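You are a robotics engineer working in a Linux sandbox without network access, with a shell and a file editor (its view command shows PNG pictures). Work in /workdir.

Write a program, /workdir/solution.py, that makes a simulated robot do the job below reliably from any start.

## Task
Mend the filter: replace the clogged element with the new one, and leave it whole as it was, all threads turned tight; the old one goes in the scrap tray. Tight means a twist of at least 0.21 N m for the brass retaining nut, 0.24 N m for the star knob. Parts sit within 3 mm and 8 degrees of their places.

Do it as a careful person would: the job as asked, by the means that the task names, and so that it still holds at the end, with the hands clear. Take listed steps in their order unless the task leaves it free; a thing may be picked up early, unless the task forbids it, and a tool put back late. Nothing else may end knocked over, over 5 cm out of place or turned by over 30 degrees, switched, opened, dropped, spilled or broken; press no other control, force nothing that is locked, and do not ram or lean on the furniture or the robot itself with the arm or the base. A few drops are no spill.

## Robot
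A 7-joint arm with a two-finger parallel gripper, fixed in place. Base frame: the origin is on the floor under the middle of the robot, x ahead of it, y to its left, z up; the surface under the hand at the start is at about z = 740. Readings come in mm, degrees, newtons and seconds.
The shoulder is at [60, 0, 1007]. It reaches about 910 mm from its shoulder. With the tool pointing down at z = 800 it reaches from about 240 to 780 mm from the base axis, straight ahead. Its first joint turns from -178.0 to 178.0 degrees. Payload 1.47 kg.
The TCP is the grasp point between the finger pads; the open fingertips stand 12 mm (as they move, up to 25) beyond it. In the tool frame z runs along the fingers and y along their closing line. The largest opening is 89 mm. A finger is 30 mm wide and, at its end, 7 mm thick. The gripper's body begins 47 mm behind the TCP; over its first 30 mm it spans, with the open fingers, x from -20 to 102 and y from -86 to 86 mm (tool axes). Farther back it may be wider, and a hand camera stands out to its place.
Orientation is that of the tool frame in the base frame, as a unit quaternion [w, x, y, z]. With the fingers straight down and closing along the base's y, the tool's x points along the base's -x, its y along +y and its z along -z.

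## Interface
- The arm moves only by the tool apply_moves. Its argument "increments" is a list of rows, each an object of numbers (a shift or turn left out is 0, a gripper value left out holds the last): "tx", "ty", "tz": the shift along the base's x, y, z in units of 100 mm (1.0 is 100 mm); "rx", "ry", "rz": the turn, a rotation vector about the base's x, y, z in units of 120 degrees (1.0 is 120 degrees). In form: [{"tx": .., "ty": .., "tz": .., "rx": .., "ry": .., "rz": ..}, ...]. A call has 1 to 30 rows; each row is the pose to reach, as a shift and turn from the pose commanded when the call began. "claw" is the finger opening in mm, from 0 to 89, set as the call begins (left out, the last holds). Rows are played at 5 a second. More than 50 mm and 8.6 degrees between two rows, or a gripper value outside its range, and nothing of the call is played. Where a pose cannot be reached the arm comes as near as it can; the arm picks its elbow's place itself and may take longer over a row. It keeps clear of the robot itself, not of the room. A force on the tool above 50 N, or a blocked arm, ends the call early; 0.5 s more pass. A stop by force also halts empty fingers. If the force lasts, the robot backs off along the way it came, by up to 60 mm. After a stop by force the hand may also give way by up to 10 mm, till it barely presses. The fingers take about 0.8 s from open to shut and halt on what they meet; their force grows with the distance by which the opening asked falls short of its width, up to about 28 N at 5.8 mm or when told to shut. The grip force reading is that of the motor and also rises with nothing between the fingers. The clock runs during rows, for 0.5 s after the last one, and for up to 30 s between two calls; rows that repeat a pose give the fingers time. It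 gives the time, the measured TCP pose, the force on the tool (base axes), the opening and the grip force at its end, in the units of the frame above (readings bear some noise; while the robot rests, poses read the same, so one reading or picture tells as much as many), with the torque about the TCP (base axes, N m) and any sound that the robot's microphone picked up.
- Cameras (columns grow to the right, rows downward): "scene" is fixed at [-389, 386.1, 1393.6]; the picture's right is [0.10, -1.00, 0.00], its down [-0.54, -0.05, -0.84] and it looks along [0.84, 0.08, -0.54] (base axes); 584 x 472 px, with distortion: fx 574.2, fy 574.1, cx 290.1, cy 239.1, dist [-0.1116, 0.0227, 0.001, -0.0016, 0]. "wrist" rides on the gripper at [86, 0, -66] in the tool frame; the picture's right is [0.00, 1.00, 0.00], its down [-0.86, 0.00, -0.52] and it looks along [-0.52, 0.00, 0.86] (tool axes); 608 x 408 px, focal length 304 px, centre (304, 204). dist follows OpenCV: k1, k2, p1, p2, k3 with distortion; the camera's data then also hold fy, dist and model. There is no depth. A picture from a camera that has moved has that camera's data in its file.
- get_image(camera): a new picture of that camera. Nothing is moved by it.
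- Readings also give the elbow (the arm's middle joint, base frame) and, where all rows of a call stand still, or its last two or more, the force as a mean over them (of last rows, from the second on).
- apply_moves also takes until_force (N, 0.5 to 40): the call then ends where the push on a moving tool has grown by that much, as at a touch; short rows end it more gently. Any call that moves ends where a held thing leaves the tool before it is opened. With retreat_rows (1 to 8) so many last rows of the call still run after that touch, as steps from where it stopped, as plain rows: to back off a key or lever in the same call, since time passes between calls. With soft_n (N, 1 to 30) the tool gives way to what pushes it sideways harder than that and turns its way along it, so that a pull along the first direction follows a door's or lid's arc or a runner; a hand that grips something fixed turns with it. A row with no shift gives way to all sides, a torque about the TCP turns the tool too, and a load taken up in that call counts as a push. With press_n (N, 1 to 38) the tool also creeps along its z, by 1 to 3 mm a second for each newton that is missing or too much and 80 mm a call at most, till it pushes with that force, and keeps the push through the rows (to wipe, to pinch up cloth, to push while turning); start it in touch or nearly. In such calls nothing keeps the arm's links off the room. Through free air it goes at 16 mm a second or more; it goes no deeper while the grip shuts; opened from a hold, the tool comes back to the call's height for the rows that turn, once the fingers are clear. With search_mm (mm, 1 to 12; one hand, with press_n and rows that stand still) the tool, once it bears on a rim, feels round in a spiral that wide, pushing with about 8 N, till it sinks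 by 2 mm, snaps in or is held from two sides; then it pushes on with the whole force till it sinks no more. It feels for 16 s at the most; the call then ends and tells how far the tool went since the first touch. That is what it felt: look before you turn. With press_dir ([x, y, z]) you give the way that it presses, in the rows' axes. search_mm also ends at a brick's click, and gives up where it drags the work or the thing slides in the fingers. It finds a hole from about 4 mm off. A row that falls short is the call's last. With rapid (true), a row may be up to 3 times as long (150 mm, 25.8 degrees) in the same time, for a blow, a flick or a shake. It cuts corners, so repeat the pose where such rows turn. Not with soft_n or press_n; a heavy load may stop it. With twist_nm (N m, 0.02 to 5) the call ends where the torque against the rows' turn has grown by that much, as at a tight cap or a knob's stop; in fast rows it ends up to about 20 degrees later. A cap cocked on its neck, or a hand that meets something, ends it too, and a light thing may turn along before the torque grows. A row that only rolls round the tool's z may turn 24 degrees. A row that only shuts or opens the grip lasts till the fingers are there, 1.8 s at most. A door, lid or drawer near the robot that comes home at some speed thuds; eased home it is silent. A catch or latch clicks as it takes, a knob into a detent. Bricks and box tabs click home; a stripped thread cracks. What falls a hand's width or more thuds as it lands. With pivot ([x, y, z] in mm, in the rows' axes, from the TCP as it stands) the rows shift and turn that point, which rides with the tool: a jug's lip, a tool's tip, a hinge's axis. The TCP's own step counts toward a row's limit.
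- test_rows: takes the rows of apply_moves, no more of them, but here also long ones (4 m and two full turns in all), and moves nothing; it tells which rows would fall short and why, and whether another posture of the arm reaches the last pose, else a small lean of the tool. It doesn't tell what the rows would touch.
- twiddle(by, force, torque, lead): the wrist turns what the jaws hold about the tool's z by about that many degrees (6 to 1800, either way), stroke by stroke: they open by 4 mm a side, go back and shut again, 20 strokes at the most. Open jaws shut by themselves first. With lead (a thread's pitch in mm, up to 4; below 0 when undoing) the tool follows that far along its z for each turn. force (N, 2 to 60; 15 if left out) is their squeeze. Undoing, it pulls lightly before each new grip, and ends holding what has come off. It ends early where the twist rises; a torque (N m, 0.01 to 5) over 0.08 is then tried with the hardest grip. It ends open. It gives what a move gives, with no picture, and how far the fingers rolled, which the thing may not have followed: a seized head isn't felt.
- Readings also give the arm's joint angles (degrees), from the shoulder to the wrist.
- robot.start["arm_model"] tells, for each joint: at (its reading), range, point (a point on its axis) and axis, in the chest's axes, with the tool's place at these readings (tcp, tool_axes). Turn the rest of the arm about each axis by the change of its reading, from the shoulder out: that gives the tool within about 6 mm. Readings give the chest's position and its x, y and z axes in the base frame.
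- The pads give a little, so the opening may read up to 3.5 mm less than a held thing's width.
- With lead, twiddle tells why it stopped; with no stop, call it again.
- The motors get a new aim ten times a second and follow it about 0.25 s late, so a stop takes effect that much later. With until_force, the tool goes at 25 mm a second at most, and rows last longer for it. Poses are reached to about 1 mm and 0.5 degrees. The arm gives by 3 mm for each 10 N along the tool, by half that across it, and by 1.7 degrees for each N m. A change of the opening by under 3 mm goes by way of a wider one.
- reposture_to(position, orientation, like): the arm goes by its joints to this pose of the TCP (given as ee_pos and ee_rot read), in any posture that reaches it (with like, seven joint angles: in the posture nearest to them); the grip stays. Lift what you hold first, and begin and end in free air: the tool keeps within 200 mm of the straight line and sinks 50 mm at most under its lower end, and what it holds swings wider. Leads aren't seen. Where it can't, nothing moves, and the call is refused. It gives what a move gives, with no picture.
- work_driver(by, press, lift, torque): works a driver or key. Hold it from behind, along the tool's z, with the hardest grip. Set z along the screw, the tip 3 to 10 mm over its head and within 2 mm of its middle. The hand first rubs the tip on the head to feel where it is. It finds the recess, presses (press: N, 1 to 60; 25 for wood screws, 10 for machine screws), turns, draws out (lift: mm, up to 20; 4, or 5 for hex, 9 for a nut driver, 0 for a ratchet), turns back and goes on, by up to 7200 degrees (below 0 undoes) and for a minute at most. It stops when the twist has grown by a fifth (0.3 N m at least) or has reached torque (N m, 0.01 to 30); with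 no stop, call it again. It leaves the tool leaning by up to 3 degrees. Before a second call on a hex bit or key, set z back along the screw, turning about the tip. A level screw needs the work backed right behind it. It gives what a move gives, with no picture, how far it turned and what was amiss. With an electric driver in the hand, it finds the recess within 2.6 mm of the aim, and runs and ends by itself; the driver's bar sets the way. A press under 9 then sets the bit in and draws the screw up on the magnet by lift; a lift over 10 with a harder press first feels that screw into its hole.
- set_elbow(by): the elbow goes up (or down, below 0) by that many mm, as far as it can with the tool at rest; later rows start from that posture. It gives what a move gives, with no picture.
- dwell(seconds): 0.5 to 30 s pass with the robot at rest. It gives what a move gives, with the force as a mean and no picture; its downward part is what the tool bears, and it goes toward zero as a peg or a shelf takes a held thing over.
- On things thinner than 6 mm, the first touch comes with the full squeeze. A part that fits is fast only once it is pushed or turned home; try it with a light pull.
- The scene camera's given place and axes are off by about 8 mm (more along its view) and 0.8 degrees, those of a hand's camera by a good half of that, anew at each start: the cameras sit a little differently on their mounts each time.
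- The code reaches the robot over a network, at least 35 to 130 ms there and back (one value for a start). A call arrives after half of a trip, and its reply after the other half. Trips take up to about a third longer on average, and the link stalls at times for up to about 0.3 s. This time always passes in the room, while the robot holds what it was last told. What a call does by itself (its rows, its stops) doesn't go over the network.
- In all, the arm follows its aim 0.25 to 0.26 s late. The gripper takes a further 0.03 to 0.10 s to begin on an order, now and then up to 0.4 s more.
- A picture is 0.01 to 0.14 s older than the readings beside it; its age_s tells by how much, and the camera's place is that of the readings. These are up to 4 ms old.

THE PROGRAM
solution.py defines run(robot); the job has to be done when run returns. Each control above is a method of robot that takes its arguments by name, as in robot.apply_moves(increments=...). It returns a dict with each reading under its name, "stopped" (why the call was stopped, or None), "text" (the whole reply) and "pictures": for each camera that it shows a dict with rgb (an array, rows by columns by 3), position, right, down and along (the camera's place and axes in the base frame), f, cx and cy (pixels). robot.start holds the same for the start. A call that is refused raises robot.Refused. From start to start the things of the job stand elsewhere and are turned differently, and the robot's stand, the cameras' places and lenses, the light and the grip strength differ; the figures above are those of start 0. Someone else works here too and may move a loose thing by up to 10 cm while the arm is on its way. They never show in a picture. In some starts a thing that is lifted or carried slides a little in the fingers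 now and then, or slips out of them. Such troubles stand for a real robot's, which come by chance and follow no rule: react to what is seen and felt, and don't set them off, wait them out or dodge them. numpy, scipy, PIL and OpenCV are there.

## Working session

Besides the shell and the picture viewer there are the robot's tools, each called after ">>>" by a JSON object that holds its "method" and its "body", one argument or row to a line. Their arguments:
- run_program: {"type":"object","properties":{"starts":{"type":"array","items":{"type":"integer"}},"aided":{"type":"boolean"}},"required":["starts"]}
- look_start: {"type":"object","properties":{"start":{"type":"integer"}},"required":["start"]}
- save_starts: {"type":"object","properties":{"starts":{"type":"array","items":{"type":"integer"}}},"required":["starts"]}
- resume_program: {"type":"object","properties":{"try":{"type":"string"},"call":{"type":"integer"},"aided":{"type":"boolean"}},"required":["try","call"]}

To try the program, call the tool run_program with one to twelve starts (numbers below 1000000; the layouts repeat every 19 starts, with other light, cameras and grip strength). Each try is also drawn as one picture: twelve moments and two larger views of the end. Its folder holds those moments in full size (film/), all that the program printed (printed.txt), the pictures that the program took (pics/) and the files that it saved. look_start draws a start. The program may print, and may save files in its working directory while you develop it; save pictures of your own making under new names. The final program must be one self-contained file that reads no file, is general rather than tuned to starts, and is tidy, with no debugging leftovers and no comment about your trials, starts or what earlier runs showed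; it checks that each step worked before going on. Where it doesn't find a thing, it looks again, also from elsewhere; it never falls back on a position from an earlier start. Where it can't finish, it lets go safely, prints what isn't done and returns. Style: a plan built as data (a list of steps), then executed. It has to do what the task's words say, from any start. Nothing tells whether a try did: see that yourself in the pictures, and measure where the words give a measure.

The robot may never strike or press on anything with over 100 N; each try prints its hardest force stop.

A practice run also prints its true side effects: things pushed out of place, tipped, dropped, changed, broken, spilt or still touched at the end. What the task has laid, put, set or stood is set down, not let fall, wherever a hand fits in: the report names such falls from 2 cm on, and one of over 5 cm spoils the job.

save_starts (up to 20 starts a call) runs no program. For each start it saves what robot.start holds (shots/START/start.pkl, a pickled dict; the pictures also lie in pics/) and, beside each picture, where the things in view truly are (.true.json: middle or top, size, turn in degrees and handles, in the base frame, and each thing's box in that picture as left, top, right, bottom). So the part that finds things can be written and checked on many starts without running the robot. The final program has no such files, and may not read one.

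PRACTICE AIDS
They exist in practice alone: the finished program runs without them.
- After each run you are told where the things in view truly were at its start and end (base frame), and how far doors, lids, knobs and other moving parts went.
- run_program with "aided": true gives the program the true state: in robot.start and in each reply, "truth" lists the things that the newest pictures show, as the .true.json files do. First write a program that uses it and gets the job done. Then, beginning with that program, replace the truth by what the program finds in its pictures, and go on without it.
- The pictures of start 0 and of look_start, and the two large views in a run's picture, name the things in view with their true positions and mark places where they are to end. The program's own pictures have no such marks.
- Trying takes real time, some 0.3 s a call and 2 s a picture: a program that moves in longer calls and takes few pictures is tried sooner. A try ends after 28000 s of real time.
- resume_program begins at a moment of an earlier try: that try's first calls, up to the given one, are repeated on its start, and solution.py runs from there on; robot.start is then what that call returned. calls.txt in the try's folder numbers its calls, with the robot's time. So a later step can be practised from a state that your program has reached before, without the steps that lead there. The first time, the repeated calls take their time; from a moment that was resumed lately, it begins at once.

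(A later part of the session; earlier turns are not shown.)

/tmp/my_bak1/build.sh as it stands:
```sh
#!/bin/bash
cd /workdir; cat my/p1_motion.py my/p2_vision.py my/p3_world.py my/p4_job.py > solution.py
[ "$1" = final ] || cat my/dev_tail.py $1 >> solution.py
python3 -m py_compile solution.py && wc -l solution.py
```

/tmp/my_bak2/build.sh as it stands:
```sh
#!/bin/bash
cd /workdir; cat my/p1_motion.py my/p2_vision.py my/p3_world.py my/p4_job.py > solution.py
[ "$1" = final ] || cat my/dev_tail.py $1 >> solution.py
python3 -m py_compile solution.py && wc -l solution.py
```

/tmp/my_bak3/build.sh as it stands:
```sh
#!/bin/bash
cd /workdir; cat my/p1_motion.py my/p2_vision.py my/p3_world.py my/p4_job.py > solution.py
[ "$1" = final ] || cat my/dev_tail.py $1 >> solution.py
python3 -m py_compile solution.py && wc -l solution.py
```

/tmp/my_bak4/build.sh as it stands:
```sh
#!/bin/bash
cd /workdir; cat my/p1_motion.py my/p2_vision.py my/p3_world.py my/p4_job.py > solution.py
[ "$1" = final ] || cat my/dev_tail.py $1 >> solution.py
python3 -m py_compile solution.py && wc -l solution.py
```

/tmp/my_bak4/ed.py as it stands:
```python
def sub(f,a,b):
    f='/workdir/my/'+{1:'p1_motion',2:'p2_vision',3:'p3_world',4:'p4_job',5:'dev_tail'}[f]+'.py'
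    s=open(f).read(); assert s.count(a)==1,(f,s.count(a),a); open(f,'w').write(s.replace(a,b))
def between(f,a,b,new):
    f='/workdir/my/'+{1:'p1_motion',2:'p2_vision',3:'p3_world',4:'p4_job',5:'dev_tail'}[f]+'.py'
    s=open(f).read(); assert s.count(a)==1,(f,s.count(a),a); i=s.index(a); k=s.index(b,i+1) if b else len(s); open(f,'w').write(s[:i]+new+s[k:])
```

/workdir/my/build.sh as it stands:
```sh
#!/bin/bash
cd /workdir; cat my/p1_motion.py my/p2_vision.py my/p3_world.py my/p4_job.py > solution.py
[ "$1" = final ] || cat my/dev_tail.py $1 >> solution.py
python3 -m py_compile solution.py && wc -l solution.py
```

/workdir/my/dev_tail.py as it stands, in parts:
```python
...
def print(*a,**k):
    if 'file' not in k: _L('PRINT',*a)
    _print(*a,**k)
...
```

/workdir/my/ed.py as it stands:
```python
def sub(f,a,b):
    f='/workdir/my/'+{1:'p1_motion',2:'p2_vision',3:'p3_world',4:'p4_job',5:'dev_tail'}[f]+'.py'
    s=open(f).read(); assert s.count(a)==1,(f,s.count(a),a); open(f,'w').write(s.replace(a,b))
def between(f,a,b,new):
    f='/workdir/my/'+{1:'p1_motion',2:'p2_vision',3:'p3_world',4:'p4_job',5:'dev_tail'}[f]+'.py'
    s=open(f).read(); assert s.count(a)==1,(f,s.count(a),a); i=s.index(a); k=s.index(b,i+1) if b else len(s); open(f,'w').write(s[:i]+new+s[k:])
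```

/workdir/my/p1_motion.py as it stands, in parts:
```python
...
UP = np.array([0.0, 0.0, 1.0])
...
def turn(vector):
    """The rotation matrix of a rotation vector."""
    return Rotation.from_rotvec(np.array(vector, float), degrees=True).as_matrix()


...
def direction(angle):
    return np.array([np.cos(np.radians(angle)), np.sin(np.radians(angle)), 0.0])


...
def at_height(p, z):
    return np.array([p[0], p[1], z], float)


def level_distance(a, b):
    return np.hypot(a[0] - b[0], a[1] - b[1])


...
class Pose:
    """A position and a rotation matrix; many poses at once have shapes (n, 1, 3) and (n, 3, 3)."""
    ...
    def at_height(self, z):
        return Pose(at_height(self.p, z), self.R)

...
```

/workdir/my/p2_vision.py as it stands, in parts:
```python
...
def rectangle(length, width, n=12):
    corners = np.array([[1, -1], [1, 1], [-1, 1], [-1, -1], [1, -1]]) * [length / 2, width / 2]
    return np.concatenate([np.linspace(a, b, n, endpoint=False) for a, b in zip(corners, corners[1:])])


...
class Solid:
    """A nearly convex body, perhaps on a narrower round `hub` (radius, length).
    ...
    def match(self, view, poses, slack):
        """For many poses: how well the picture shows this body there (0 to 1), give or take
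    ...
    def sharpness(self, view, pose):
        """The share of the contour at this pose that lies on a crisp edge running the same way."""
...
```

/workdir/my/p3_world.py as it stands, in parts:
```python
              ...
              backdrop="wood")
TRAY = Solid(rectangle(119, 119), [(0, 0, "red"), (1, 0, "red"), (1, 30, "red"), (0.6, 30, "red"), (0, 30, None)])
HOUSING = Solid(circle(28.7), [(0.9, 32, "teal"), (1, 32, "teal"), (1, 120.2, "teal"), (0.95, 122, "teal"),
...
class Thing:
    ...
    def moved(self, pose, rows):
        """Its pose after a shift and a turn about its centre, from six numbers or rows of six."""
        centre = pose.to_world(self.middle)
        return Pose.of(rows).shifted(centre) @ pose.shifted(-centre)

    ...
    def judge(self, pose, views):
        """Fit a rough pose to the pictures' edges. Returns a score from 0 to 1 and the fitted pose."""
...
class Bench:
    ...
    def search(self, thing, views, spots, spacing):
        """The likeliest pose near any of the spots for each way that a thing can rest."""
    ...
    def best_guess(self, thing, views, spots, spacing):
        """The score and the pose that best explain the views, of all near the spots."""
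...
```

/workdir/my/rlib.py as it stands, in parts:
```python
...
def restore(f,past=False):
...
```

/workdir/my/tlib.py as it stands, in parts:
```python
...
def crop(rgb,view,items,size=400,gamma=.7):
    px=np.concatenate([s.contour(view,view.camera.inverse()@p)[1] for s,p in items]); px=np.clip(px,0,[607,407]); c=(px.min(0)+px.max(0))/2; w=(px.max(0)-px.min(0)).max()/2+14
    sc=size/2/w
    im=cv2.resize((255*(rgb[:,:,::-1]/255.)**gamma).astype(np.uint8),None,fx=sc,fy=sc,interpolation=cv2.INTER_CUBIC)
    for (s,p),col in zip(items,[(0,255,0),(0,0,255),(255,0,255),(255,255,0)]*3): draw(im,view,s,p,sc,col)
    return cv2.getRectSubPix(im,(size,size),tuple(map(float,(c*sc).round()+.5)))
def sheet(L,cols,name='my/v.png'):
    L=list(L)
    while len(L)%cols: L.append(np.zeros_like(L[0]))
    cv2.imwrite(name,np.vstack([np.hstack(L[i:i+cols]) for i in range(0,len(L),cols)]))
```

```bash
cd /workdir; cat my/t19.py; grep -h "guess3 tray" runs/01[89]*/log.txt; grep -H "guess3 tray" runs/019_start5/log.txt
```

```text
# overlay the knob / nut model at a multi-view fit, large
exec(open('my/rlib.py').read())
k=sys.argv[1]; R=[restore('runs/'+f+'.pkl',True) for f in sys.argv[2:]]; j=R[0][0]; th=j.things[k]; V=[r[1] for r in R]; t=R[-1][2]['truth'][NAMES[k]]
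s,p=j.bench.best_guess(th,V[:3],np.array(t['centre'])+[(x,y,0) for x,y in product(range(-10,11,5),repeat=2)],5)
x,sh=fit_edges([th.solid],V,lambda x,v:v.camera.inverse()@th.moved(p,x),(2,2,2,3,3,3)); p=th.moved(p,x)
print(s,x,sh,p.to_world(th.middle)-t['centre'],angle_between(p.axis,UP))
sheet([crop(r[2]['rgb'],r[1],[(th.solid,p)],440,.5) for r in R],3)
[29 t53] v14 guess3 tray 0.54 [(0.54, 0)] err [-1.4  0.7 -0.8] tilt 0.0/0 [193.  96.  15.]
[33 t70] v16 guess3 tray 0.52 [(0.52, 0)] err [-0.8  1.1  0.2] tilt 0.0/0 [194.  95.  15.]
[33 t69] v16 guess3 tray 0.58 [(0.58, 0)] err [ 0.2 -1.2  0.7] tilt 0.0/0 [196.  95.  15.]
[33 t68] v16 guess3 tray 0.58 [(0.58, 0)] err [ 1.2 -1.5 -0.7] tilt 0.0/0 [196.  95.  15.]
[33 t69] v16 guess3 tray 0.51 [(0.51, 0)] err [-0.5 -1.3 -0.4] tilt 0.0/0 [196.  95.  15.]
[33 t71] v16 guess3 tray 0.57 [(0.57, 0)] err [ 0.1 -1.2  0.4] tilt 0.0/0 [197.  94.  15.]
[33 t69] v16 guess3 tray 0.54 [(0.54, 0)] err [ 1.7 -1.5  0.4] tilt 0.0/0 [197.  94.  15.]
[29 t53] v14 guess3 tray 0.55 [(0.55, 0)] err [-1.5  1.1 -0. ] tilt 0.0/0 [193.  95.  15.]
[33 t65] v16 guess3 tray 0.53 [(0.53, 0)] err [ 0.9 -1.1 -0.1] tilt 0.0/0 [197.  95.  15.]
[33 t65] v16 guess3 tray 0.6 [(0.6, 0)] err [-0.3 -1.3 -0.2] tilt 0.0/0 [197.  94.  15.]
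[33 t66] v16 guess3 tray 0.63 [(0.63, 0)] err [ 1.3 -1.2 -1.1] tilt 0.0/0 [197.  94.  15.]
[33 t66] v16 guess3 tray 0.55 [(0.55, 0)] err [-0.1 -0.5  0.3] tilt 0.0/0 [196.  95.  15.]
[33 t62] v16 guess3 tray 0.6 [(0.6, 0)] err [ 1.  -1.1 -0.4] tilt 0.0/0 [197.  94.  15.]
runs/019_start5/log.txt:[33 t66] v16 guess3 tray 0.55 [(0.55, 0)] err [-0.1 -0.5  0.3] tilt 0.0/0 [196.  95.  15.]
```

```bash
cd /workdir; cat > my/t27.py <<'E'
exec(open('my/rlib.py').read())
R=[restore('runs/'+f+'.pkl',True) for f in sys.argv[1:]]; j=R[0][0]; th=j.bench.tray; V=[r[1] for r in R]; t=R[-1][2]['truth']['scrap tray']; print(t)
s,p=j.bench.best_guess(th,V[:3],np.array(t['centre'])+[(x,y,0) for x,y in product(range(-10,11,5),repeat=2)],5)
print(s,[(th.solid.match(v,th.moved(p,np.zeros((1,6))),.5),th.solid.sharpness(v,p)) for v in V])
sheet([crop(r[2]['rgb'],r[1],[(th.solid,p)],520,.5) for r in R],3)
E
python3 my/t27.py 019_start5/v014 019_start5/v015 019_start5/v016
```

```text
{'name': 'scrap tray', 'centre': [535.0, -95.0, 773.0], 'size': [120.0, 120.0, 30.0], 'yaw': -90.0, 'tilt': 0, 'foot_top_z': [758.0, 788.0]}
0.5604581527983116 [(array([0.7]), np.float64(0.4945152551288866)), (array([0.65]), np.float64(0.33398072451859245)), (array([0.64]), np.float64(0.6372759579964917))]
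```

View /workdir/my/v.png

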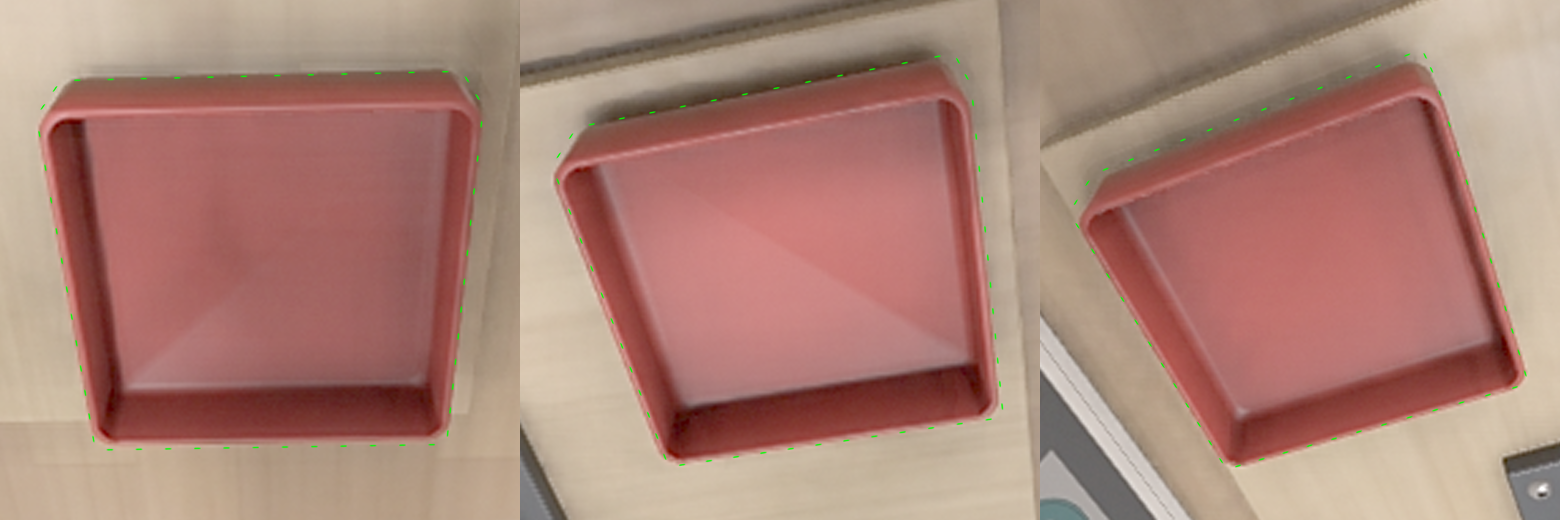

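```bash
cd /workdir; cat > my/t28.py <<'E'
exec(open('my/rlib.py').read())
def rounded(side,r):
    pts=[]
    for k in range(4):
        c=(side/2-r)*np.sqrt(2)*direction(90*k+45)[:2]
        arc=[c+r*direction(90*k+a)[:2] for a in (0,30,60,90)]
        nxt=(side/2-r)*np.sqrt(2)*direction(90*k+135)[:2]+r*direction(90*k+90)[:2]
        pts+=arc[:-1]+list(np.linspace(arc[-1],nxt,10,endpoint=False))
    return np.array(pts)
sets=[]
for run in ['019_start5','019_start1','018_start11','018_start6','018_start9']:
    for line in open(f'runs/{run}/log.txt'):
        m=re.search(r' v(\d+) guess3 tray',line)
        if m:
            n=int(m[1]); R=[restore(f'runs/{run}/v{i:03d}.pkl',True) for i in (n-2,n-1,n)]; t=R[-1][2]['truth']['scrap tray']
            sets.append(([r[1] for r in R],Pose(at_height(t['centre'],R[0][0].bench.frame.p[2]),turn(UP*t['yaw'])),R[0][0].bench.tray)); break
for side,foot,r in product((118,119,120),(0.92,0.94,0.96,0.98),(1,8)):
    S=Solid(rounded(side,r),[(0,0,'red'),(foot,0,'red'),(1,30,'red'),(0.6,30,'red'),(0,30,None)]); o=[]
    for V,p,th in sets:
        th.solid=S; s,q=th.judge(p,V); o.append((s,level_distance(q.p,p.p)))
    print(side,foot,r,np.array(o).T.round(2).tolist())
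E
python3 my/t28.py
```

```text
118 0.92 1 [[0.65, 0.67, 0.66, 0.6, 0.67], [0.88, 1.27, 1.23, 1.37, 1.12]]
118 0.92 8 [[0.66, 0.69, 0.68, 0.61, 0.66], [1.49, 1.41, 1.28, 1.51, 1.5]]
118 0.94 1 [[0.73, 0.74, 0.73, 0.65, 0.71], [1.06, 1.21, 1.15, 1.43, 1.24]]
118 0.94 8 [[0.72, 0.74, 0.72, 0.65, 0.69], [1.47, 1.35, 1.31, 1.54, 1.62]]
118 0.96 1 [[0.78, 0.81, 0.85, 0.76, 0.8], [0.81, 0.86, 0.76, 0.93, 0.98]]
118 0.96 8 [[0.77, 0.79, 0.82, 0.73, 0.76], [1.12, 1.18, 0.91, 1.35, 1.49]]
118 0.98 1 [[0.79, 0.83, 0.84, 0.81, 0.86], [0.63, 0.14, 0.47, 0.52, 0.24]]
118 0.98 8 [[0.8, 0.84, 0.86, 0.84, 0.87], [0.76, 0.37, 0.78, 1.02, 0.55]]
119 0.92 1 [[0.65, 0.66, 0.6, 0.53, 0.61], [0.43, 0.95, 1.01, 1.61, 0.28]]
119 0.92 8 [[0.59, 0.63, 0.63, 0.56, 0.6], [1.3, 1.67, 1.14, 1.82, 1.47]]
119 0.94 1 [[0.73, 0.74, 0.71, 0.58, 0.68], [0.54, 0.82, 0.6, 0.86, 0.82]]
119 0.94 8 [[0.71, 0.66, 0.7, 0.59, 0.66], [0.98, 1.5, 0.84, 1.46, 1.71]]
119 0.96 1 [[0.77, 0.8, 0.8, 0.71, 0.75], [0.39, 0.13, 0.29, 0.38, 0.32]]
119 0.96 8 [[0.79, 0.8, 0.79, 0.72, 0.75], [0.54, 0.36, 0.37, 0.53, 0.71]]
119 0.98 1 [[0.69, 0.75, 0.73, 0.75, 0.74], [0.78, 0.27, 0.15, 0.72, 0.23]]
119 0.98 8 [[0.77, 0.81, 0.82, 0.8, 0.8], [0.27, 0.05, 0.32, 0.8, 0.17]]
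120 0.92 1 [[0.58, 0.53, 0.51, 0.48, 0.47], [0.41, 1.22, 0.92, 2.07, 0.42]]
120 0.92 8 [[0.59, 0.55, 0.52, 0.52, 0.46], [0.51, 1.59, 1.27, 2.17, 0.5]]
120 0.94 1 [[0.68, 0.59, 0.61, 0.52, 0.55], [0.31, 0.59, 0.68, 1.34, 0.31]]
120 0.94 8 [[0.69, 0.63, 0.61, 0.55, 0.54], [0.55, 0.81, 0.81, 1.23, 0.42]]
120 0.96 1 [[0.72, 0.67, 0.67, 0.65, 0.68], [0.24, 0.33, 0.32, 0.5, 0.17]]
120 0.96 8 [[0.77, 0.72, 0.73, 0.72, 0.71], [0.16, 0.31, 0.38, 0.7, 0.2]]
120 0.98 1 [[0.58, 0.59, 0.53, 0.53, 0.59], [0.48, 0.29, 0.61, 0.39, 0.54]]
120 0.98 8 [[0.65, 0.69, 0.64, 0.71, 0.71], [0.15, 0.3, 0.3, 0.77, 0.17]]
```

```bash
cd /workdir; python3 - <<'E'
exec(open('my/ed.py').read())
sub(3,'''TRAY = Solid(rectangle(119, 119), [(0, 0, "red"), (1, 0, "red"), (1, 30, "red"), (0.6, 30, "red"), (0, 30, None)])''',
'''TRAY = Solid(rectangle(118.3, 118.3), [(0, 0, "red"), (0.975, 0, "red"), (1, 30, "red"), (0.6, 30, "red"),
                                       (0, 30, None)])''')
E
grep -n "TRAY = " -A1 my/p3_world.py; my/build.sh; rm -rf /tmp/my_bak5; cp -r my /tmp/my_bak5
```

```text
15:TRAY = Solid(rectangle(118.3, 118.3), [(0, 0, "red"), (0.975, 0, "red"), (1, 30, "red"), (0.6, 30, "red"),
16-                                       (0, 30, None)])
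1667 solution.py
```

>>> {"method": "run_program", "body": {
  "starts": [0,2,3,4,8,14],
  "aided": true
}}

```text
start 0: the program ran to its end; ended at 798 s after 470 calls; force stops 0; side effects: none; picture: runs/020_start0/film.png
truly, at the start (base frame, mm): element middle [252.0, 593.0, 786.0], turned -9.0 degrees; filter cover middle [240.0, 453.0, 835.0], turned -45.0 degrees; star knob middle [240.0, 453.0, 891.0], turned -45.0 degrees; scrap tray top [445.0, 382.0, 762.0], turned -45.0 degrees; filter head middle [240.0, 453.0, 829.0], turned -45.0 degrees; filter kit board middle [255.0, 467.0, 749.0], turned -45.0 degrees; scrap tray middle [445.0, 382.0, 773.0], turned -45.0 degrees
truly, at the end (base frame, mm): filter cover middle [240.0, 452.0, 835.0], turned -47.0 degrees; star knob middle [240.0, 452.0, 891.0], turned 96.0 degrees; clogged element middle [445.0, 381.0, 790.0], turned -136.0 degrees; scrap tray top [445.0, 382.0, 762.0], turned -45.0 degrees; filter head middle [240.0, 452.0, 829.0], turned -45.0 degrees; filter kit board middle [255.0, 467.0, 749.0], turned -45.0 degrees; scrap tray middle [445.0, 382.0, 773.0], turned -45.0 degrees; filter leaflet middle [449.0, 749.0, 873.0], turned -33.0 degrees
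put the cover on: the cover slipped out of the fingers
The filter has its new element and both threads are tight.
t 797.9 calls 470 pics 79

start 2: the program ran to its end; ended at 828 s after 475 calls; force stops 0; side effects: none; picture: runs/020_start2/film.png
truly, at the start (base frame, mm): element middle [328.0, 691.0, 760.0], turned -44.0 degrees; filter cover middle [311.0, 382.0, 835.0], turned -45.0 degrees; star knob middle [311.0, 382.0, 891.0], turned -45.0 degrees; scrap tray top [516.0, 311.0, 762.0], turned -45.0 degrees; filter head middle [311.0, 382.0, 829.0], turned -45.0 degrees; filter kit board middle [325.0, 396.0, 749.0], turned -45.0 degrees
truly, at the end (base frame, mm): filter cover middle [312.0, 381.0, 835.0], turned -45.0 degrees; star knob middle [311.0, 381.0, 891.0], turned 105.0 degrees; clogged element middle [517.0, 311.0, 790.0], turned -146.0 degrees; scrap tray top [516.0, 311.0, 762.0], turned -45.0 degrees; filter head middle [311.0, 381.0, 829.0], turned -45.0 degrees; filter kit board middle [325.0, 396.0, 749.0], turned -45.0 degrees; scrap tray middle [516.0, 311.0, 773.0], turned -45.0 degrees; filter leaflet middle [561.0, 662.0, 873.0], turned -42.0 degrees
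The filter has its new element and both threads are tight.
t 827.8 calls 475 pics 81

start 3: the program ran to its end; ended at 817 s after 467 calls; force stops 0; side effects: none; picture: runs/020_start3/film.png
truly, at the start (base frame, mm): element middle [631.0, 286.0, 768.0], turned 134.0 degrees; filter cover middle [440.0, 100.0, 835.0], turned -90.0 degrees; star knob middle [440.0, 100.0, 891.0], turned -90.0 degrees; scrap tray top [535.0, -95.0, 762.0], turned -90.0 degrees; scrap tray middle [535.0, -95.0, 773.0], turned -90.0 degrees; filter head middle [440.0, 100.0, 829.0], turned -90.0 degrees
truly, at the end (base frame, mm): filter cover middle [441.0, 101.0, 835.0], turned -90.0 degrees; star knob middle [440.0, 101.0, 891.0], turned 61.0 degrees; clogged element middle [536.0, -96.0, 790.0], turned 169.0 degrees; scrap tray top [535.0, -95.0, 762.0], turned -90.0 degrees; filter head middle [440.0, 101.0, 829.0], turned -90.0 degrees; filter kit board middle [460.0, 100.0, 749.0], turned -90.0 degrees; scrap tray middle [535.0, -95.0, 773.0], turned -90.0 degrees; filter leaflet middle [786.0, 3.0, 873.0], turned -78.0 degrees
The filter has its new element and both threads are tight.
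t 817.2 calls 467 pics 83

start 4: the program ran to its end; ended at 813 s after 452 calls; force stops 0; side effects: none; picture: runs/020_start4/film.png
truly, at the start (base frame, mm): element middle [537.0, 148.0, 786.0], turned -90.0 degrees; filter cover middle [440.0, 100.0, 835.0], turned -90.0 degrees; star knob middle [440.0, 100.0, 891.0], turned -90.0 degrees; scrap tray top [535.0, -95.0, 762.0], turned -90.0 degrees; filter head middle [440.0, 100.0, 829.0], turned -90.0 degrees; filter kit board middle [460.0, 100.0, 749.0], turned -90.0 degrees; scrap tray middle [535.0, -95.0, 773.0], turned -90.0 degrees; filter leaflet middle [768.0, 209.0, 873.0], turned -82.0 degrees
truly, at the end (base frame, mm): filter cover middle [440.0, 100.0, 835.0], turned -95.0 degrees; star knob middle [440.0, 101.0, 891.0], turned 55.0 degrees; clogged element middle [536.0, -95.0, 790.0], turned 168.0 degrees; scrap tray top [535.0, -95.0, 762.0], turned -90.0 degrees; filter head middle [440.0, 101.0, 829.0], turned -90.0 degrees; filter kit board middle [460.0, 100.0, 749.0], turned -90.0 degrees; filter leaflet middle [768.0, 209.0, 873.0], turned -82.0 degrees; scrap tray middle [535.0, -95.0, 773.0], turned -90.0 degrees
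The filter has its new element and both threads are tight.
t 813.0 calls 452 pics 73

start 8: the program ran to its end; ended at 850 s after 494 calls; force stops 0; side effects: none; picture: runs/020_start8/film.png
truly, at the start (base frame, mm): element middle [148.0, 589.0, 786.0], turned 123.0 degrees; filter cover middle [240.0, 523.0, 835.0], turned -45.0 degrees; star knob middle [240.0, 523.0, 891.0], turned -45.0 degrees; scrap tray top [445.0, 453.0, 762.0], turned -45.0 degrees; scrap tray middle [445.0, 453.0, 773.0], turned -45.0 degrees
truly, at the end (base frame, mm): filter cover middle [241.0, 523.0, 835.0], turned -41.0 degrees; star knob middle [241.0, 524.0, 891.0], turned 91.0 degrees; clogged element middle [446.0, 452.0, 790.0], turned -124.0 degrees; scrap tray top [446.0, 453.0, 762.0], turned -45.0 degrees; filter head middle [241.0, 524.0, 829.0], turned -45.0 degrees; filter kit board middle [255.0, 538.0, 749.0], turned -45.0 degrees; filter leaflet middle [391.0, 835.0, 873.0], turned -57.0 degrees; scrap tray middle [446.0, 453.0, 773.0], turned -45.0 degrees
put the new element on: the new element slipped out of the fingers
The filter has its new element and both threads are tight.
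t 849.7 calls 494 pics 85

start 14: the program ran to its end; ended at 801 s after 466 calls; force stops 0; side effects: none; picture: runs/020_start14/film.png
truly, at the start (base frame, mm): element middle [243.0, 724.0, 786.0], turned -123.0 degrees; filter cover middle [205.0, 559.0, 835.0], turned -45.0 degrees; star knob middle [205.0, 559.0, 891.0], turned -45.0 degrees; scrap tray top [410.0, 488.0, 762.0], turned -45.0 degrees; filter head middle [205.0, 559.0, 829.0], turned -45.0 degrees; scrap tray middle [410.0, 488.0, 773.0], turned -45.0 degrees; filter kit board middle [219.0, 573.0, 749.0], turned -45.0 degrees
truly, at the end (base frame, mm): filter cover middle [205.0, 559.0, 835.0], turned -44.0 degrees; star knob middle [205.0, 558.0, 891.0], turned 99.0 degrees; clogged element middle [410.0, 488.0, 790.0], turned -126.0 degrees; scrap tray top [410.0, 488.0, 762.0], turned -45.0 degrees; filter head middle [205.0, 558.0, 829.0], turned -45.0 degrees; filter kit board middle [219.0, 573.0, 749.0], turned -45.0 degrees; filter leaflet middle [435.0, 784.0, 873.0], turned -47.0 degrees; scrap tray middle [410.0, 488.0, 773.0], turned -45.0 degrees
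The filter has its new element and both threads are tight.
t 801.1 calls 466 pics 79
```

View /workdir/runs/020_start0/film.png

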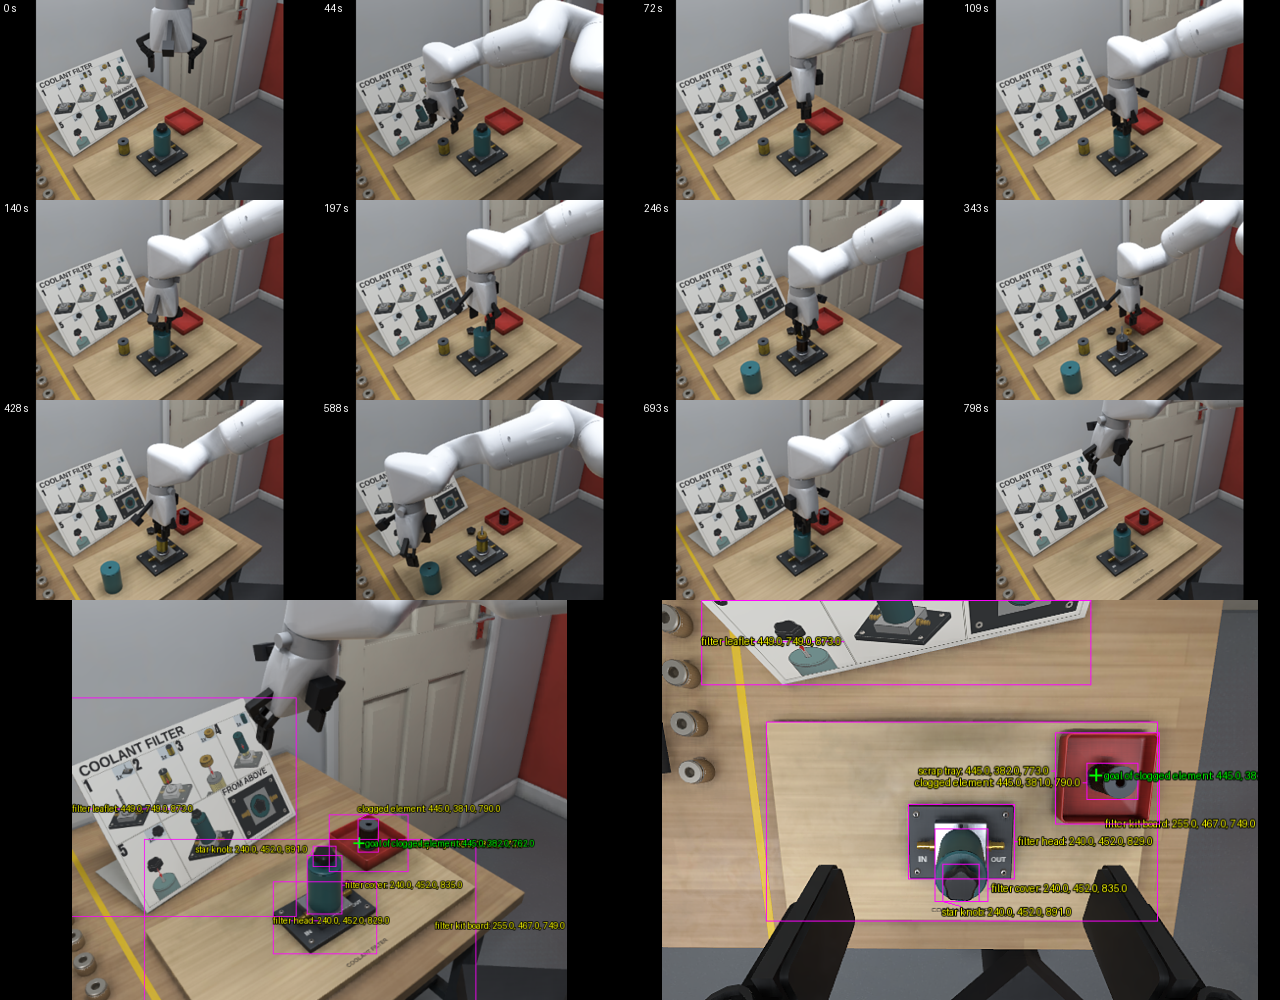

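```bash
cd /workdir; cat my/lg.sh; cat runs/020_start0/log.txt | cut -c1-210 | grep -v "tw \|stroke" | head -190
```

```text
#!/bin/bash
# compact view of a log: lg.sh run [from-pattern]
awk -v pat="${2:-STEP}" '$0~pat{p=1} p' /workdir/runs/$1/log.txt | grep -v "CALL.*until_force': 5}.*row's line" | sed "s/array//; s/  */ /g; s/stopped in row \([0-9]*\): the force on the tool changed.*/TOUCH r\1/; s/stopped in row \([0-9]*\): the torque grew.*/TWIST r\1/; s/joints allow a turn about the tool's z of: [^]]*]//; s/CALL apply_moves//; s/; the commanded pose.*//" | awk '/ tw /{printf "%s ",$4; next} {print}' | cut -c1-${3:-230}
 ==== STEP find the filter
[2 t1] housing (array([231.6, 437.6, 758. ]), -45.2) 0.56
[3 t1]   CALL reposture_to  [231.7, 437.2, 1119.7] F [0.3, 0.1, -0.2] T 0.03 gap 88.8 | None | 
[5 t6] housing (array([243.6, 447.7, 758. ]), -45.2) 0.74
[15 t24] calibrated [240.29 452.6  758.97] -44.92 [ 86.55  -3.23 -66.41] [240.0, 453.0, 835.0]
[15 t24] ==== STEP find the new element and the tray
[18 t28] v8 guess1 new 0.83 [(0.83, 0), (0.17, 90), (0.09, 0)] err [0.3 0.4 1. ] tilt 0.0/0 [-91. 108.  28.]
[24 t44] v11 guess3 new 0.78 [(0.78, 0), (0.1, 90)] err [0.4 0.3 1. ] tilt 0.0/0 [-91. 108.  28.]
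[25 t44] v12 guess1 tray 0 None None None
[27 t51] v13 guess1 tray 0.92 [(0.92, 0)] err [2.3 1.  1. ] tilt 0.0/0 [196.  97.  15.]
[33 t64] v16 guess3 tray 0.78 [(0.78, 0)] err [ 0.9 -0.7  1. ] tilt 0.0/0 [196.  95.  15.]
[33 t64] ==== STEP unscrew the star knob
[33 t64] grasp knob [240.3 452.6 909. ] wrist -49 lean 0 play 18
[37 t74] v17 recognise knob True (0.93, 0) err [ 0.4 -0.1  1.5] tilt 0.0/0 [ -0.1   0.3 122. ] (filter 0.92 at [0.1 0.3] e0.6)
[37 t74] grasp knob [240.4 452.9 909. ] wrist -66 lean 0 play 18
[40 t78] v18 recognise knob True (0.89, 0) err [-0.3  0.   1.5] tilt 0.0/0 [ -0.7  -0.1 122. ] (filter 0.95 at [0.2 0.1] e0.7)
[91 t164]   CALL apply_moves {'until_force': 5} [240.0, 452.6, 914.4] F [-1.4, -0.4, 0.4] T 0.02 gap 33.9 | stopped in row 3: the force on the tool changed by as much as was asked; the commanded pose now lies o
[98 t177] rest [ 50. 130.   0.] 0 0
[100 t183] v19 inspect knob 0.94 was (array([ 1.3, -0. , 27.3]), 0.1) now [ 1.1  0.  27.2] 0.0 err [-0.3 -0.4  0.4] tilt 0.1/0 gap 33.8
[100 t183] rest [ 50. 130.   0.] 0 0
[102 t184]   CALL apply_moves {'until_force': 3} [366.3, 508.9, 785.6] F [0.5, 0.0, 1.0] T -0.01 gap 33.8 | stopped in row 6: the force on the tool changed by as much as was asked; the commanded pose now lies o
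[105 t189] v20 recognise knob True (0.81, 0) err [ 0.3 -0.   1.5] tilt 0.0/0 [ 49.5 130.3   0. ] 
[105 t189] ==== STEP lift the cover off
[105 t189] grasp cover [240.5 452.5 871. ] wrist -67 lean 0 play 18
[108 t197] v21 recognise cover True (0.75, 0) err [-0.2  1.   1. ] tilt 0.0/0 [-0.6 -0.1 32. ] (filter 0.95 at [0.2 0.1] e0.7)
[108 t197] grasp cover [239.8 453.  871. ] wrist -67 lean 0 play 18
[111 t202] v22 recognise cover True (0.77, 0) err [-0.1  0.5  1. ] tilt 0.0/0 [-0.3 -0.4 32. ] (filter 0.93 at [ 0.2 -0.2] e0.8)
[113 t210] rest [-200.   -2.    0.] 0 0
[115 t214] v23 inspect cover 0.93 was (array([ 0.,  0., 79.]), -0.0) now [-0.1 -0.1 79.1] 0.2 err [-0.3  0.3  0.6] tilt 0.4/0 gap 58.1
[115 t214] rest [-200.   -2.    0.] 0 0
[117 t216]   CALL apply_moves {'until_force': 3} [96.4, 594.0, 838.2] F [0.1, -0.5, -0.7] T 0.01 gap 58.1 | stopped in row 6: the force on the tool changed by as much as was asked; the commanded pose now lies o
[120 t221] v24 recognise cover True (0.81, 0) err [0.5 0.9 1. ] tilt 0.0/0 [-201.6   -1.5    0. ] 
[120 t221] ==== STEP unscrew the retaining nut
[120 t221] grasp nut [240.3 452.3 881.5] wrist -67 lean 0 play 18
[123 t228] v25 recognise nut True (0.78, 0) err [ 0.3 -0.3  1.5] tilt 0.0/0 [-0.1  0.1 94. ] (filter 0.94 at [0.1 0.2] e0.6)
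[123 t228] grasp nut [240.3 452.7 881.5] wrist -67 lean 0 play 18
[126 t232] v26 recognise nut True (0.78, 0) err [-0.3 -0.1  1.5] tilt 0.0/0 [-0.7 -0.2 94. ] (filter 0.94 at [ 0.2 -0.1] e0.7)
[177 t316]   CALL apply_moves {'until_force': 5} [240.5, 452.6, 890.1] F [0.5, 0.3, 0.4] T 0.04 gap 31.4 | stopped in row 3: the force on the tool changed by as much as was asked; the commanded pose now lies on
[184 t330] rest [100.  86.   0.] -75 0
[186 t334] v27 inspect nut 0.95 was (array([ 0.4,  0. , 28.5]), -0.2) now [-0.9  0.  28.3] -0.4 err [ 0.1 -0.   1.3] tilt 0.4/0 gap 31.5
[186 t334] rest [100.  86.   0.] -60 0
[188 t336]   CALL apply_moves {'until_force': 3} [372.0, 443.4, 787.1] F [0.1, 0.4, 0.6] T 0.03 gap 31.5 | stopped in row 6: the force on the tool changed by as much as was asked; the commanded pose now lies on
[191 t341] v28 recognise nut True (0.83, 0) err [-0.2  0.1  1.5] tilt 0.0/0 [99.8 86.2  0. ] 
[191 t341] ==== STEP put the clogged element in the scrap tray
[191 t341] grasp old [240.4 452.4 860. ] wrist -67 lean 0 play 18
[194 t347] v29 recognise old True (0.69, 0) err [ 0.1 -0.1  1. ] tilt 0.0/0 [-0.4  0.1 38. ] (filter 0.95 at [ 0.2 -0. ] e0.7)
[194 t347] grasp old [240.1 452.9 860. ] wrist -67 lean 0 play 18
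[197 t351] v30 recognise old True (0.71, 0) err [ 0.1 -0.2  1. ] tilt 0.0/0 [-0.2  0.  38. ] (filter 0.93 at [0.4 0.1] e0.9)
[201 t364] v31 recognise tray True (0.81, 0) err [ 1.5 -0.6  1. ] tilt 0.0/0 [196.3  95.2   0. ] 
[201 t364] rest [196.  95.   0.] 0 0
[203 t366] v32 inspect old 0.95 was (array([-0.5,  0. , 63.4]), -0.1) now [-0.9 -0.  63.6] -0.4 err [0.5 0.4 0.4] tilt 0.3/0 gap 40.0
[203 t366] rest [196.  95.   0.] 0 0
[205 t368]   CALL apply_moves {'until_force': 3} [446.2, 382.0, 826.1] F [0.1, -0.6, 0.0] T 0.03 gap 40.0 | stopped in row 6: the force on the tool changed by as much as was asked; the commanded pose now lies o
[208 t373] v33 recognise old True (0.82, 0) err [-0.3  0.5  1. ] tilt 0.0/0 [195.6  94.7   4. ] 
[209 t373] v34 recognise tray True (0.74, 0) err [ 1.7 -0.1  1. ] tilt 0.0/0 [196.1  95.7   0. ] 
[210 t373] v35 recognise old True (0.8, 0) err [-0.5  0.5  1. ] tilt 0.0/0 [195.5  94.5   4. ] 
[210 t373] ==== STEP put the new element on
[210 t373] grasp new [252.4 593.3 822. ] wrist 0 lean 0 play 18
[213 t378] v36 recognise new True (0.8, 0) err [0.3 0.4 1. ] tilt 0.0/0 [-90.9 108.2   0. ] 
[213 t378] grasp new [252.3 593.4 822. ] wrist 0 lean 0 play 18
[216 t382] v37 recognise new True (0.64, 0) err [0.6 0.9 1. ] tilt 0.0/0 [-91.1 108.7   0. ] 
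[220 t389] v38 inspect new 0.91 was (array([-0.4, -0. , 62.8]), -0.1) now [-1.1 -0.1 63.9] -0.3 err [-0.4 -0.2  0.1] tilt 0.2/0 gap 39.3
[221 t389] v39 recognise filter True (0.94, 0) (filter 0.94 at [0.  0.3] e0.6)
[225 t399]   CALL apply_moves {'until_force': 7} [240.6, 453.1, 860.0] F [-0.8, -0.3, 0.8] T 0.02 gap 39.3 | stopped in row 10: the force on the tool changed by as much as was asked; the commanded pose now lies
[226 t402] v40 inspect new 0.88 was (array([-1.1, -0.1, 63.9]), -0.3) now [-1.2  0.  64. ] -0.3 err [ 0.2 -0.5  0. ] tilt 0.1/0 gap 39.3
[227 t402] v41 recognise filter True (0.93, 0) (filter 0.93 at [ 0.3 -0. ] e0.8)
[230 t406] v42 recognise new True (0.63, 0) err [-0.3  0.   1.1] tilt 0.0/0 [-0.   0.5 38.1] (filter 0.95 at [0.2 0.1] e0.6)
[230 t406] ==== STEP put the retaining nut on
[230 t406] grasp nut [371.8 443.1 787.5] wrist -75 lean 0 play 18
[233 t411] v43 recognise nut True (0.79, 0) err [0.2 0.2 1.5] tilt 0.0/0 [100.   86.5   0. ] 
[233 t411] grasp nut [372.2 443.2 787.5] wrist -75 lean 0 play 18
[236 t415] v44 recognise nut True (0.84, 0) err [ 0.2 -0.3  1.5] tilt 0.0/0 [100.4  86.2   0. ] 
[240 t421] v45 inspect nut 0.96 was (array([-0.4, -0. , 27.5]), 0.2) now [-0.4  0.1 27.6] 0.3 err [-0.4 -0.2  1.1] tilt 0.3/1 gap 31.7
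[241 t421] v46 recognise filter True (0.95, 0) (filter 0.95 at [ 0.3 -0.2] e0.8)
[244 t424]   CALL apply_moves {'until_force': 7} [239.8, 452.8, 889.6] F [-0.4, 0.5, 0.4] T -0.01 gap 31.7 | stopped in row 16: the force on the tool changed by as much as was asked; the commanded pose now lies
[245 t428] v47 inspect nut 0.79 was (array([-0.4,  0.1, 27.6]), 0.3) now [ 0.2  0.  27.6] 0.3 err [-0.1  0.9  1.5] tilt 0.3/0 gap 31.7
[246 t428] v48 recognise filter True (0.94, 0) (filter 0.94 at [ 0.2 -0.1] e0.6)
[249 t432] v49 recognise nut True (0.78, 0) err [0.8 0.2 0.2] tilt 0.0/0 [  0.6   0.1 101.8] (filter 0.95 at [ 0.2 -0. ] e0.6)
[249 t432] ==== STEP turn the retaining nut tight
[249 t432] grasp nut [240.8 452.2 889.2] wrist -67 lean 0 play 18
[252 t436] v50 recognise nut True (0.77, 0) err [0.6 0.2 0.3] tilt 0.0/0 [  0.5  -0.1 101.8] (filter 0.95 at [ 0.3 -0. ] e0.6)
[252 t436] grasp nut [240.6 452.2 889.3] wrist -67 lean 0 play 18
[255 t440] v51 recognise nut True (0.79, 0) err [0.7 0.2 0.6] tilt 0.0/0 [  0.5   0.  102.1] (filter 0.95 at [0.4 0.1] e0.7)
[260 t444]   CALL apply_moves {'press_n': 3, 'twist_nm': 0.15} [240.3, 452.1, 888.6] F [0.3, 0.0, 3.2] T 0.01 gap 31.3 | None | joints allow a turn about the tool's z of: [70.0, -280.0]
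[261 t448]   CALL apply_moves {'until_force': 5} [240.3, 452.1, 888.6] F [-1.6, 0.1, -0.1] T -0.02 gap 31.3 | stopped in row 3: the force on the tool changed by as much as was asked; the commanded pose now lies
[311 t541]   CALL apply_moves {'twist_nm': 0.12} [241.3, 452.3, 881.3] F [0.6, -0.9, -0.7] T -0.05 gap 31.0 | stopped in row 3: the torque grew by the amount asked; the commanded pose is now the measured one | 
[326 t556] v52 recognise nut True (0.76, 0) err [0.6 0.7 1.5] tilt 0.0/0 [ 0.2  0.3 94. ] (filter 0.91 at [ 0.5 -0. ] e0.7)
[326 t556] ==== STEP put the cover on
[326 t556] grasp cover [ 96.5 593.9 839. ] wrist 0 lean 0 play 18
[329 t560] v53 recognise cover True (0.83, 0) err [0.6 0.9 1. ] tilt 0.0/0 [-201.5   -1.5    0. ] 
[329 t560] grasp cover [ 96.6 593.9 839. ] wrist 0 lean 0 play 18
[332 t564] v54 recognise cover True (0.85, 0) err [0.3 0.7 1. ] tilt 0.0/0 [-201.6   -1.8    0. ] 
[335 t568]   CALL apply_moves {} [170.3, 527.2, 1019.2] F [2.4, 0.6, 1.1] T 0.0 gap 0.0 | stopped in row 12: the held thing left the tool; the commanded pose is now the measured one | joints allow a turn about 
[335 t571] PRINT put the cover on: the cover slipped out of the fingers
[339 t575] v55 guess1 cover 0.73 [(0.73, 0), (0.35, 90), (0.43, 180), (0.04, 0)] err [-0.1  0.4  1. ] tilt 0.0/0 [-204.   -4.   45.]
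[346 t592] v58 guess3 cover 0.75 [(0.75, 0), (0.04, 90), (0.54, 180)] err [0.  0.4 1. ] tilt 0.0/0 [-204.   -4.   45.]
[346 t592] grasp cover [ 93.  594.4 839. ] wrist 0 lean 0 play 18
[349 t602] v59 recognise cover True (0.82, 0) err [0.1 0.9 1. ] tilt 0.0/0 [-204.7   -3.2    0. ] 
[349 t602] grasp cover [ 93.1 594.9 839. ] wrist 0 lean 0 play 18
[352 t606] v60 recognise cover True (0.88, 0) err [0.  0.3 1. ] tilt 0.0/0 [-204.3   -3.7    0. ] 
[356 t614] v61 inspect cover 0.91 was (array([-1.7, -0. , 79.9]), -0.0) now [-1.1 -0.  79.9] 0.5 err [0.3 0.2 1. ] tilt 0.4/0 gap 57.8
[357 t614] v62 recognise filter True (0.93, 0) (filter 0.93 at [ 0.8 -0.3] e0.7)
[361 t624]   CALL apply_moves {'until_force': 7} [238.9, 453.2, 870.9] F [-0.7, -0.7, 0.8] T -0.02 gap 57.8 | stopped in row 12: the force on the tool changed by as much as was asked; the commanded pose now lie
[362 t627] v63 inspect cover 0.83 was (array([-1.1, -0. , 79.9]), 0.5) now [-0.8 -0.1 79.9] 0.8 err [ 0.1 -0.   1. ] tilt 0.4/0 gap 57.8
[363 t627] v64 recognise filter True (0.93, 0) (filter 0.93 at [ 0.1 -0.1] e0.5)
[366 t631] v65 recognise cover True (0.75, 0) err [-0.1  0.6  1. ] tilt 0.0/0 [-0.3 -0.3 32. ] (filter 0.94 at [0.1 0.2] e0.9)
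[366 t631] ==== STEP put the star knob on
[366 t631] grasp knob [367.3 510.  787. ] wrist -1 lean 0 play 18
[369 t637] v66 recognise knob True (0.82, 0) err [0.4 0.3 1.5] tilt 0.0/0 [ 49.2 130.6   0. ] 
[369 t637] grasp knob [367.4 510.3 787. ] wrist -1 lean 0 play 18
[372 t641] v67 recognise knob True (0.81, 0) err [-0.   0.1  1.5] tilt 0.0/0 [ 49.1 130.2   0. ] 
[376 t649] v68 inspect knob 0.97 was (array([ 1.2, -0. , 28.2]), -0.1) now [ 1.1  0.1 23.5] -0.1 err [-0.6  0.9  0.6] tilt 0.2/0 gap 34.0
[377 t649] v69 recognise filter True (0.93, 0) (filter 0.93 at [ 0.2 -0.1] e0.5)
[380 t652]   CALL apply_moves {'until_force': 7} [240.5, 452.1, 910.5] F [1.0, 0.3, 0.8] T -0.02 gap 34.0 | stopped in row 9: the force on the tool changed by as much as was asked; the commanded pose now lies o
[381 t655] v70 inspect knob 0.97 was (array([ 1.1,  0.1, 23.5]), -0.1) now [ 1.2 -0.  23.5] -0.1 err [-0.4  0.9  1.5] tilt 0.4/0 gap 34.0
[382 t655] v71 recognise filter True (0.95, 0) (filter 0.95 at [ 0.4 -0.2] e0.5)
[385 t659] v72 recognise knob True (0.92, 0) err [0.6 0.6 0.1] tilt 0.0/0 [  0.2   0.2 126.6] (filter 0.91 at [0.  0.2] e0.8)
[385 t659] ==== STEP turn the star knob tight
[385 t659] grasp knob [240.6 452.6 913.6] wrist -67 lean 0 play 18
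[388 t662] v73 recognise knob True (0.91, 0) err [0.2 0.4 0.7] tilt 0.0/0 [  0.   -0.2 127.3] (filter 0.9 at [-0.1 -0.2] e0.5)
[388 t662] grasp knob [240.2 452.4 914.2] wrist -66 lean 0 play 18
[391 t666] v74 recognise knob True (0.89, 0) err [ 0.5 -0.3  0. ] tilt 0.0/0 [  0.8  -0.5 126.6] (filter 0.95 at [ 0.2 -0.2] e0.4)
[396 t671]   CALL apply_moves {'press_n': 3, 'twist_nm': 0.15} [240.7, 451.9, 913.4] F [0.4, -2.3, 2.6] T 0.04 gap 34.0 | None | joints allow a turn about the tool's z of: [60.0, -290.0]
[397 t675]   CALL apply_moves {'until_force': 5} [240.6, 451.9, 913.4] F [1.7, 0.5, 0.7] T -0.02 gap 34.0 | stopped in row 3: the force on the tool changed by as much as was asked; the commanded pose now lies o
[447 t776]   CALL apply_moves {'twist_nm': 0.12} [239.8, 452.6, 909.2] F [-0.3, 0.1, 0.5] T -0.06 gap 34.1 | stopped in row 2: the torque grew by the amount asked; the commanded pose is now the measured one | j
[463 t791] v75 recognise knob True (0.87, 0) err [0.4 1.2 1.5] tilt 0.0/0 [ -0.4   0.5 122. ] (filter 0.9 at [0.1 0.1] e0.8)
[463 t791] ==== STEP check the result with the hand clear
[467 t796] v77 recognise tray True (0.82, 0) err [1.6 1.5 1. ] tilt 0.0/0 [194.8  96.8   0. ] 
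[468 t796] v78 recognise old True (0.8, 0) err [0.7 0.3 1. ] tilt 0.0/0 [195.8  94.5   4. ] 
[470 t798] PRINT The filter has its new element and both threads are tight.
[470 t798] PRINT t 797.9 calls 470 pics 79
```

```bash
cd /workdir; for r in runs/020_*; do echo $r; awk '/STEP turn/{printf "\n  %s: ",$7} / tw /{printf "%s ",$4}' $r/log.txt; echo; grep "False\|PRINT" $r/log.txt | grep -v stroke | cut -c1-200; done; echo; grep -h "recognise.*True" runs/020_*/log.txt | sed 's/[(,]/ /g' | awk '{if(!($5 in m)||$7<m[$5])m[$5]=$7} END{for(k in m)print k,m[k]}'; grep -h guess3 runs/020_*/log.txt | awk '{print $5,$6}' | sort | tr '\n' ';'; echo; awk 'length>120{print FILENAME": "FNR": "length}' my/p[1-4]*.py; my/build.sh final; python3 -m pyflakes solution.py 2>&1 | head
```

```text
runs/020_start0

  retaining: 0.15 0.24 0.14 0.15 0.08 0.31 0.41 0.54 
  star: 0.21 0.16 0.12 0.2 0.36 0.41 0.4 0.32 0.57 
[335 t571] PRINT put the cover on: the cover slipped out of the fingers
[470 t798] PRINT The filter has its new element and both threads are tight.
[470 t798] PRINT t 797.9 calls 470 pics 79
runs/020_start14

  retaining: 0.05 0.28 0.37 0.46 
  star: 0.13 0.14 0.26 0.16 0.34 0.36 0.33 0.46 
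[466 t801] PRINT The filter has its new element and both threads are tight.
[466 t801] PRINT t 801.1 calls 466 pics 79
runs/020_start2

  retaining: 0.14 0.23 0.2 0.16 0.16 0.08 0.31 0.39 0.47 
  star: 0.17 0.09 0.21 0.11 0.21 0.37 0.46 
[475 t828] PRINT The filter has its new element and both threads are tight.
[475 t828] PRINT t 827.8 calls 475 pics 81
runs/020_start3

  retaining: 0.12 0.06 0.27 0.37 0.49 
  star: 0.17 0.2 0.27 0.14 0.39 0.43 
[236 t429] v44 recognise nut False (0.0, 0) err [ -3.2 -96.7   0.7] tilt 0.0/0 [-100.3  107.7    0. ] 
[238 t431] v45 recognise nut False (0.0, 0) err [ -3.2 -96.7   0.7] tilt 0.0/0 [-100.3  107.7    0. ] 
[467 t817] PRINT The filter has its new element and both threads are tight.
[467 t817] PRINT t 817.2 calls 467 pics 83
runs/020_start4

  retaining: 0.11 0.2 0.35 0.36 0.35 0.32 0.24 0.17 0.06 0.19 0.5 
  star: 0.15 0.21 0.2 0.3 0.16 0.23 0.37 0.41 
[452 t813] PRINT The filter has its new element and both threads are tight.
[452 t813] PRINT t 813.0 calls 452 pics 73
runs/020_start8

  retaining: 0.17 0.31 0.22 0.36 0.24 0.2 0.14 -0.02 0.47 
  star: 0.19 0.18 0.14 0.11 0.25 0.38 0.34 0.4 0.35 0.69 
[219 t396] PRINT put the new element on: the new element slipped out of the fingers
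[494 t850] PRINT The filter has its new element and both threads are tight.
[494 t850] PRINT t 849.7 calls 494 pics 85

new 0.55
nut 0.71
old 0.62
knob 0.76
filter 0.87
cover 0.59
tray 0.67
cover 0.75;new 0.69;new 0.69;new 0.71;new 0.75;new 0.77;new 0.77;new 0.78;new 0.78;new 0.8;new 0.89;nut 0;nut 0.9;tray 0.73;tray 0.78;tray 0.8;tray 0.82;tray 0.83;tray 0.85;
my/p2_vision.py: 172: 122
my/p3_world.py: 121: 121
my/p3_world.py: 291: 121
1588 solution.py
python3.13: No module named pyflakes
```

```bash
cd /workdir; grep -il "crack" runs/*/log.txt | head; grep -ho "sound[^|]*" runs/0[12]*/log.txt | sort | uniq -c | sort -rn | head; sed -n 445,462p runs/020_start0/calls.txt | cut -c1-200; sed -n 309,325p runs/020_start0/calls.txt | cut -c1-200
```

```text
445 774.8 s apply_moves
446 775.9 s apply_moves
447 776.8 s apply_moves
448 777.7 s apply_moves
449 778.8 s apply_moves
450 779.9 s apply_moves
451 781.1 s apply_moves
452 781.9 s apply_moves
453 782.6 s apply_moves
454 783.4 s apply_moves
455 784.1 s apply_moves
456 784.9 s apply_moves
457 785.7 s apply_moves
458 786.5 s apply_moves
459 787.2 s apply_moves
460 787.9 s apply_moves
461 788.9 s apply_moves
462 791.0 s apply_moves
309 539.9 s apply_moves
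310 541.1 s apply_moves
311 542.1 s apply_moves
312 543.0 s apply_moves
313 544.2 s apply_moves
314 545.3 s apply_moves
315 546.5 s apply_moves
316 547.2 s apply_moves
317 547.9 s apply_moves
318 548.7 s apply_moves
319 549.4 s apply_moves
320 550.2 s apply_moves
321 550.9 s apply_moves
322 551.7 s apply_moves
323 552.4 s apply_moves
324 553.4 s apply_moves
325 555.5 s apply_moves
```

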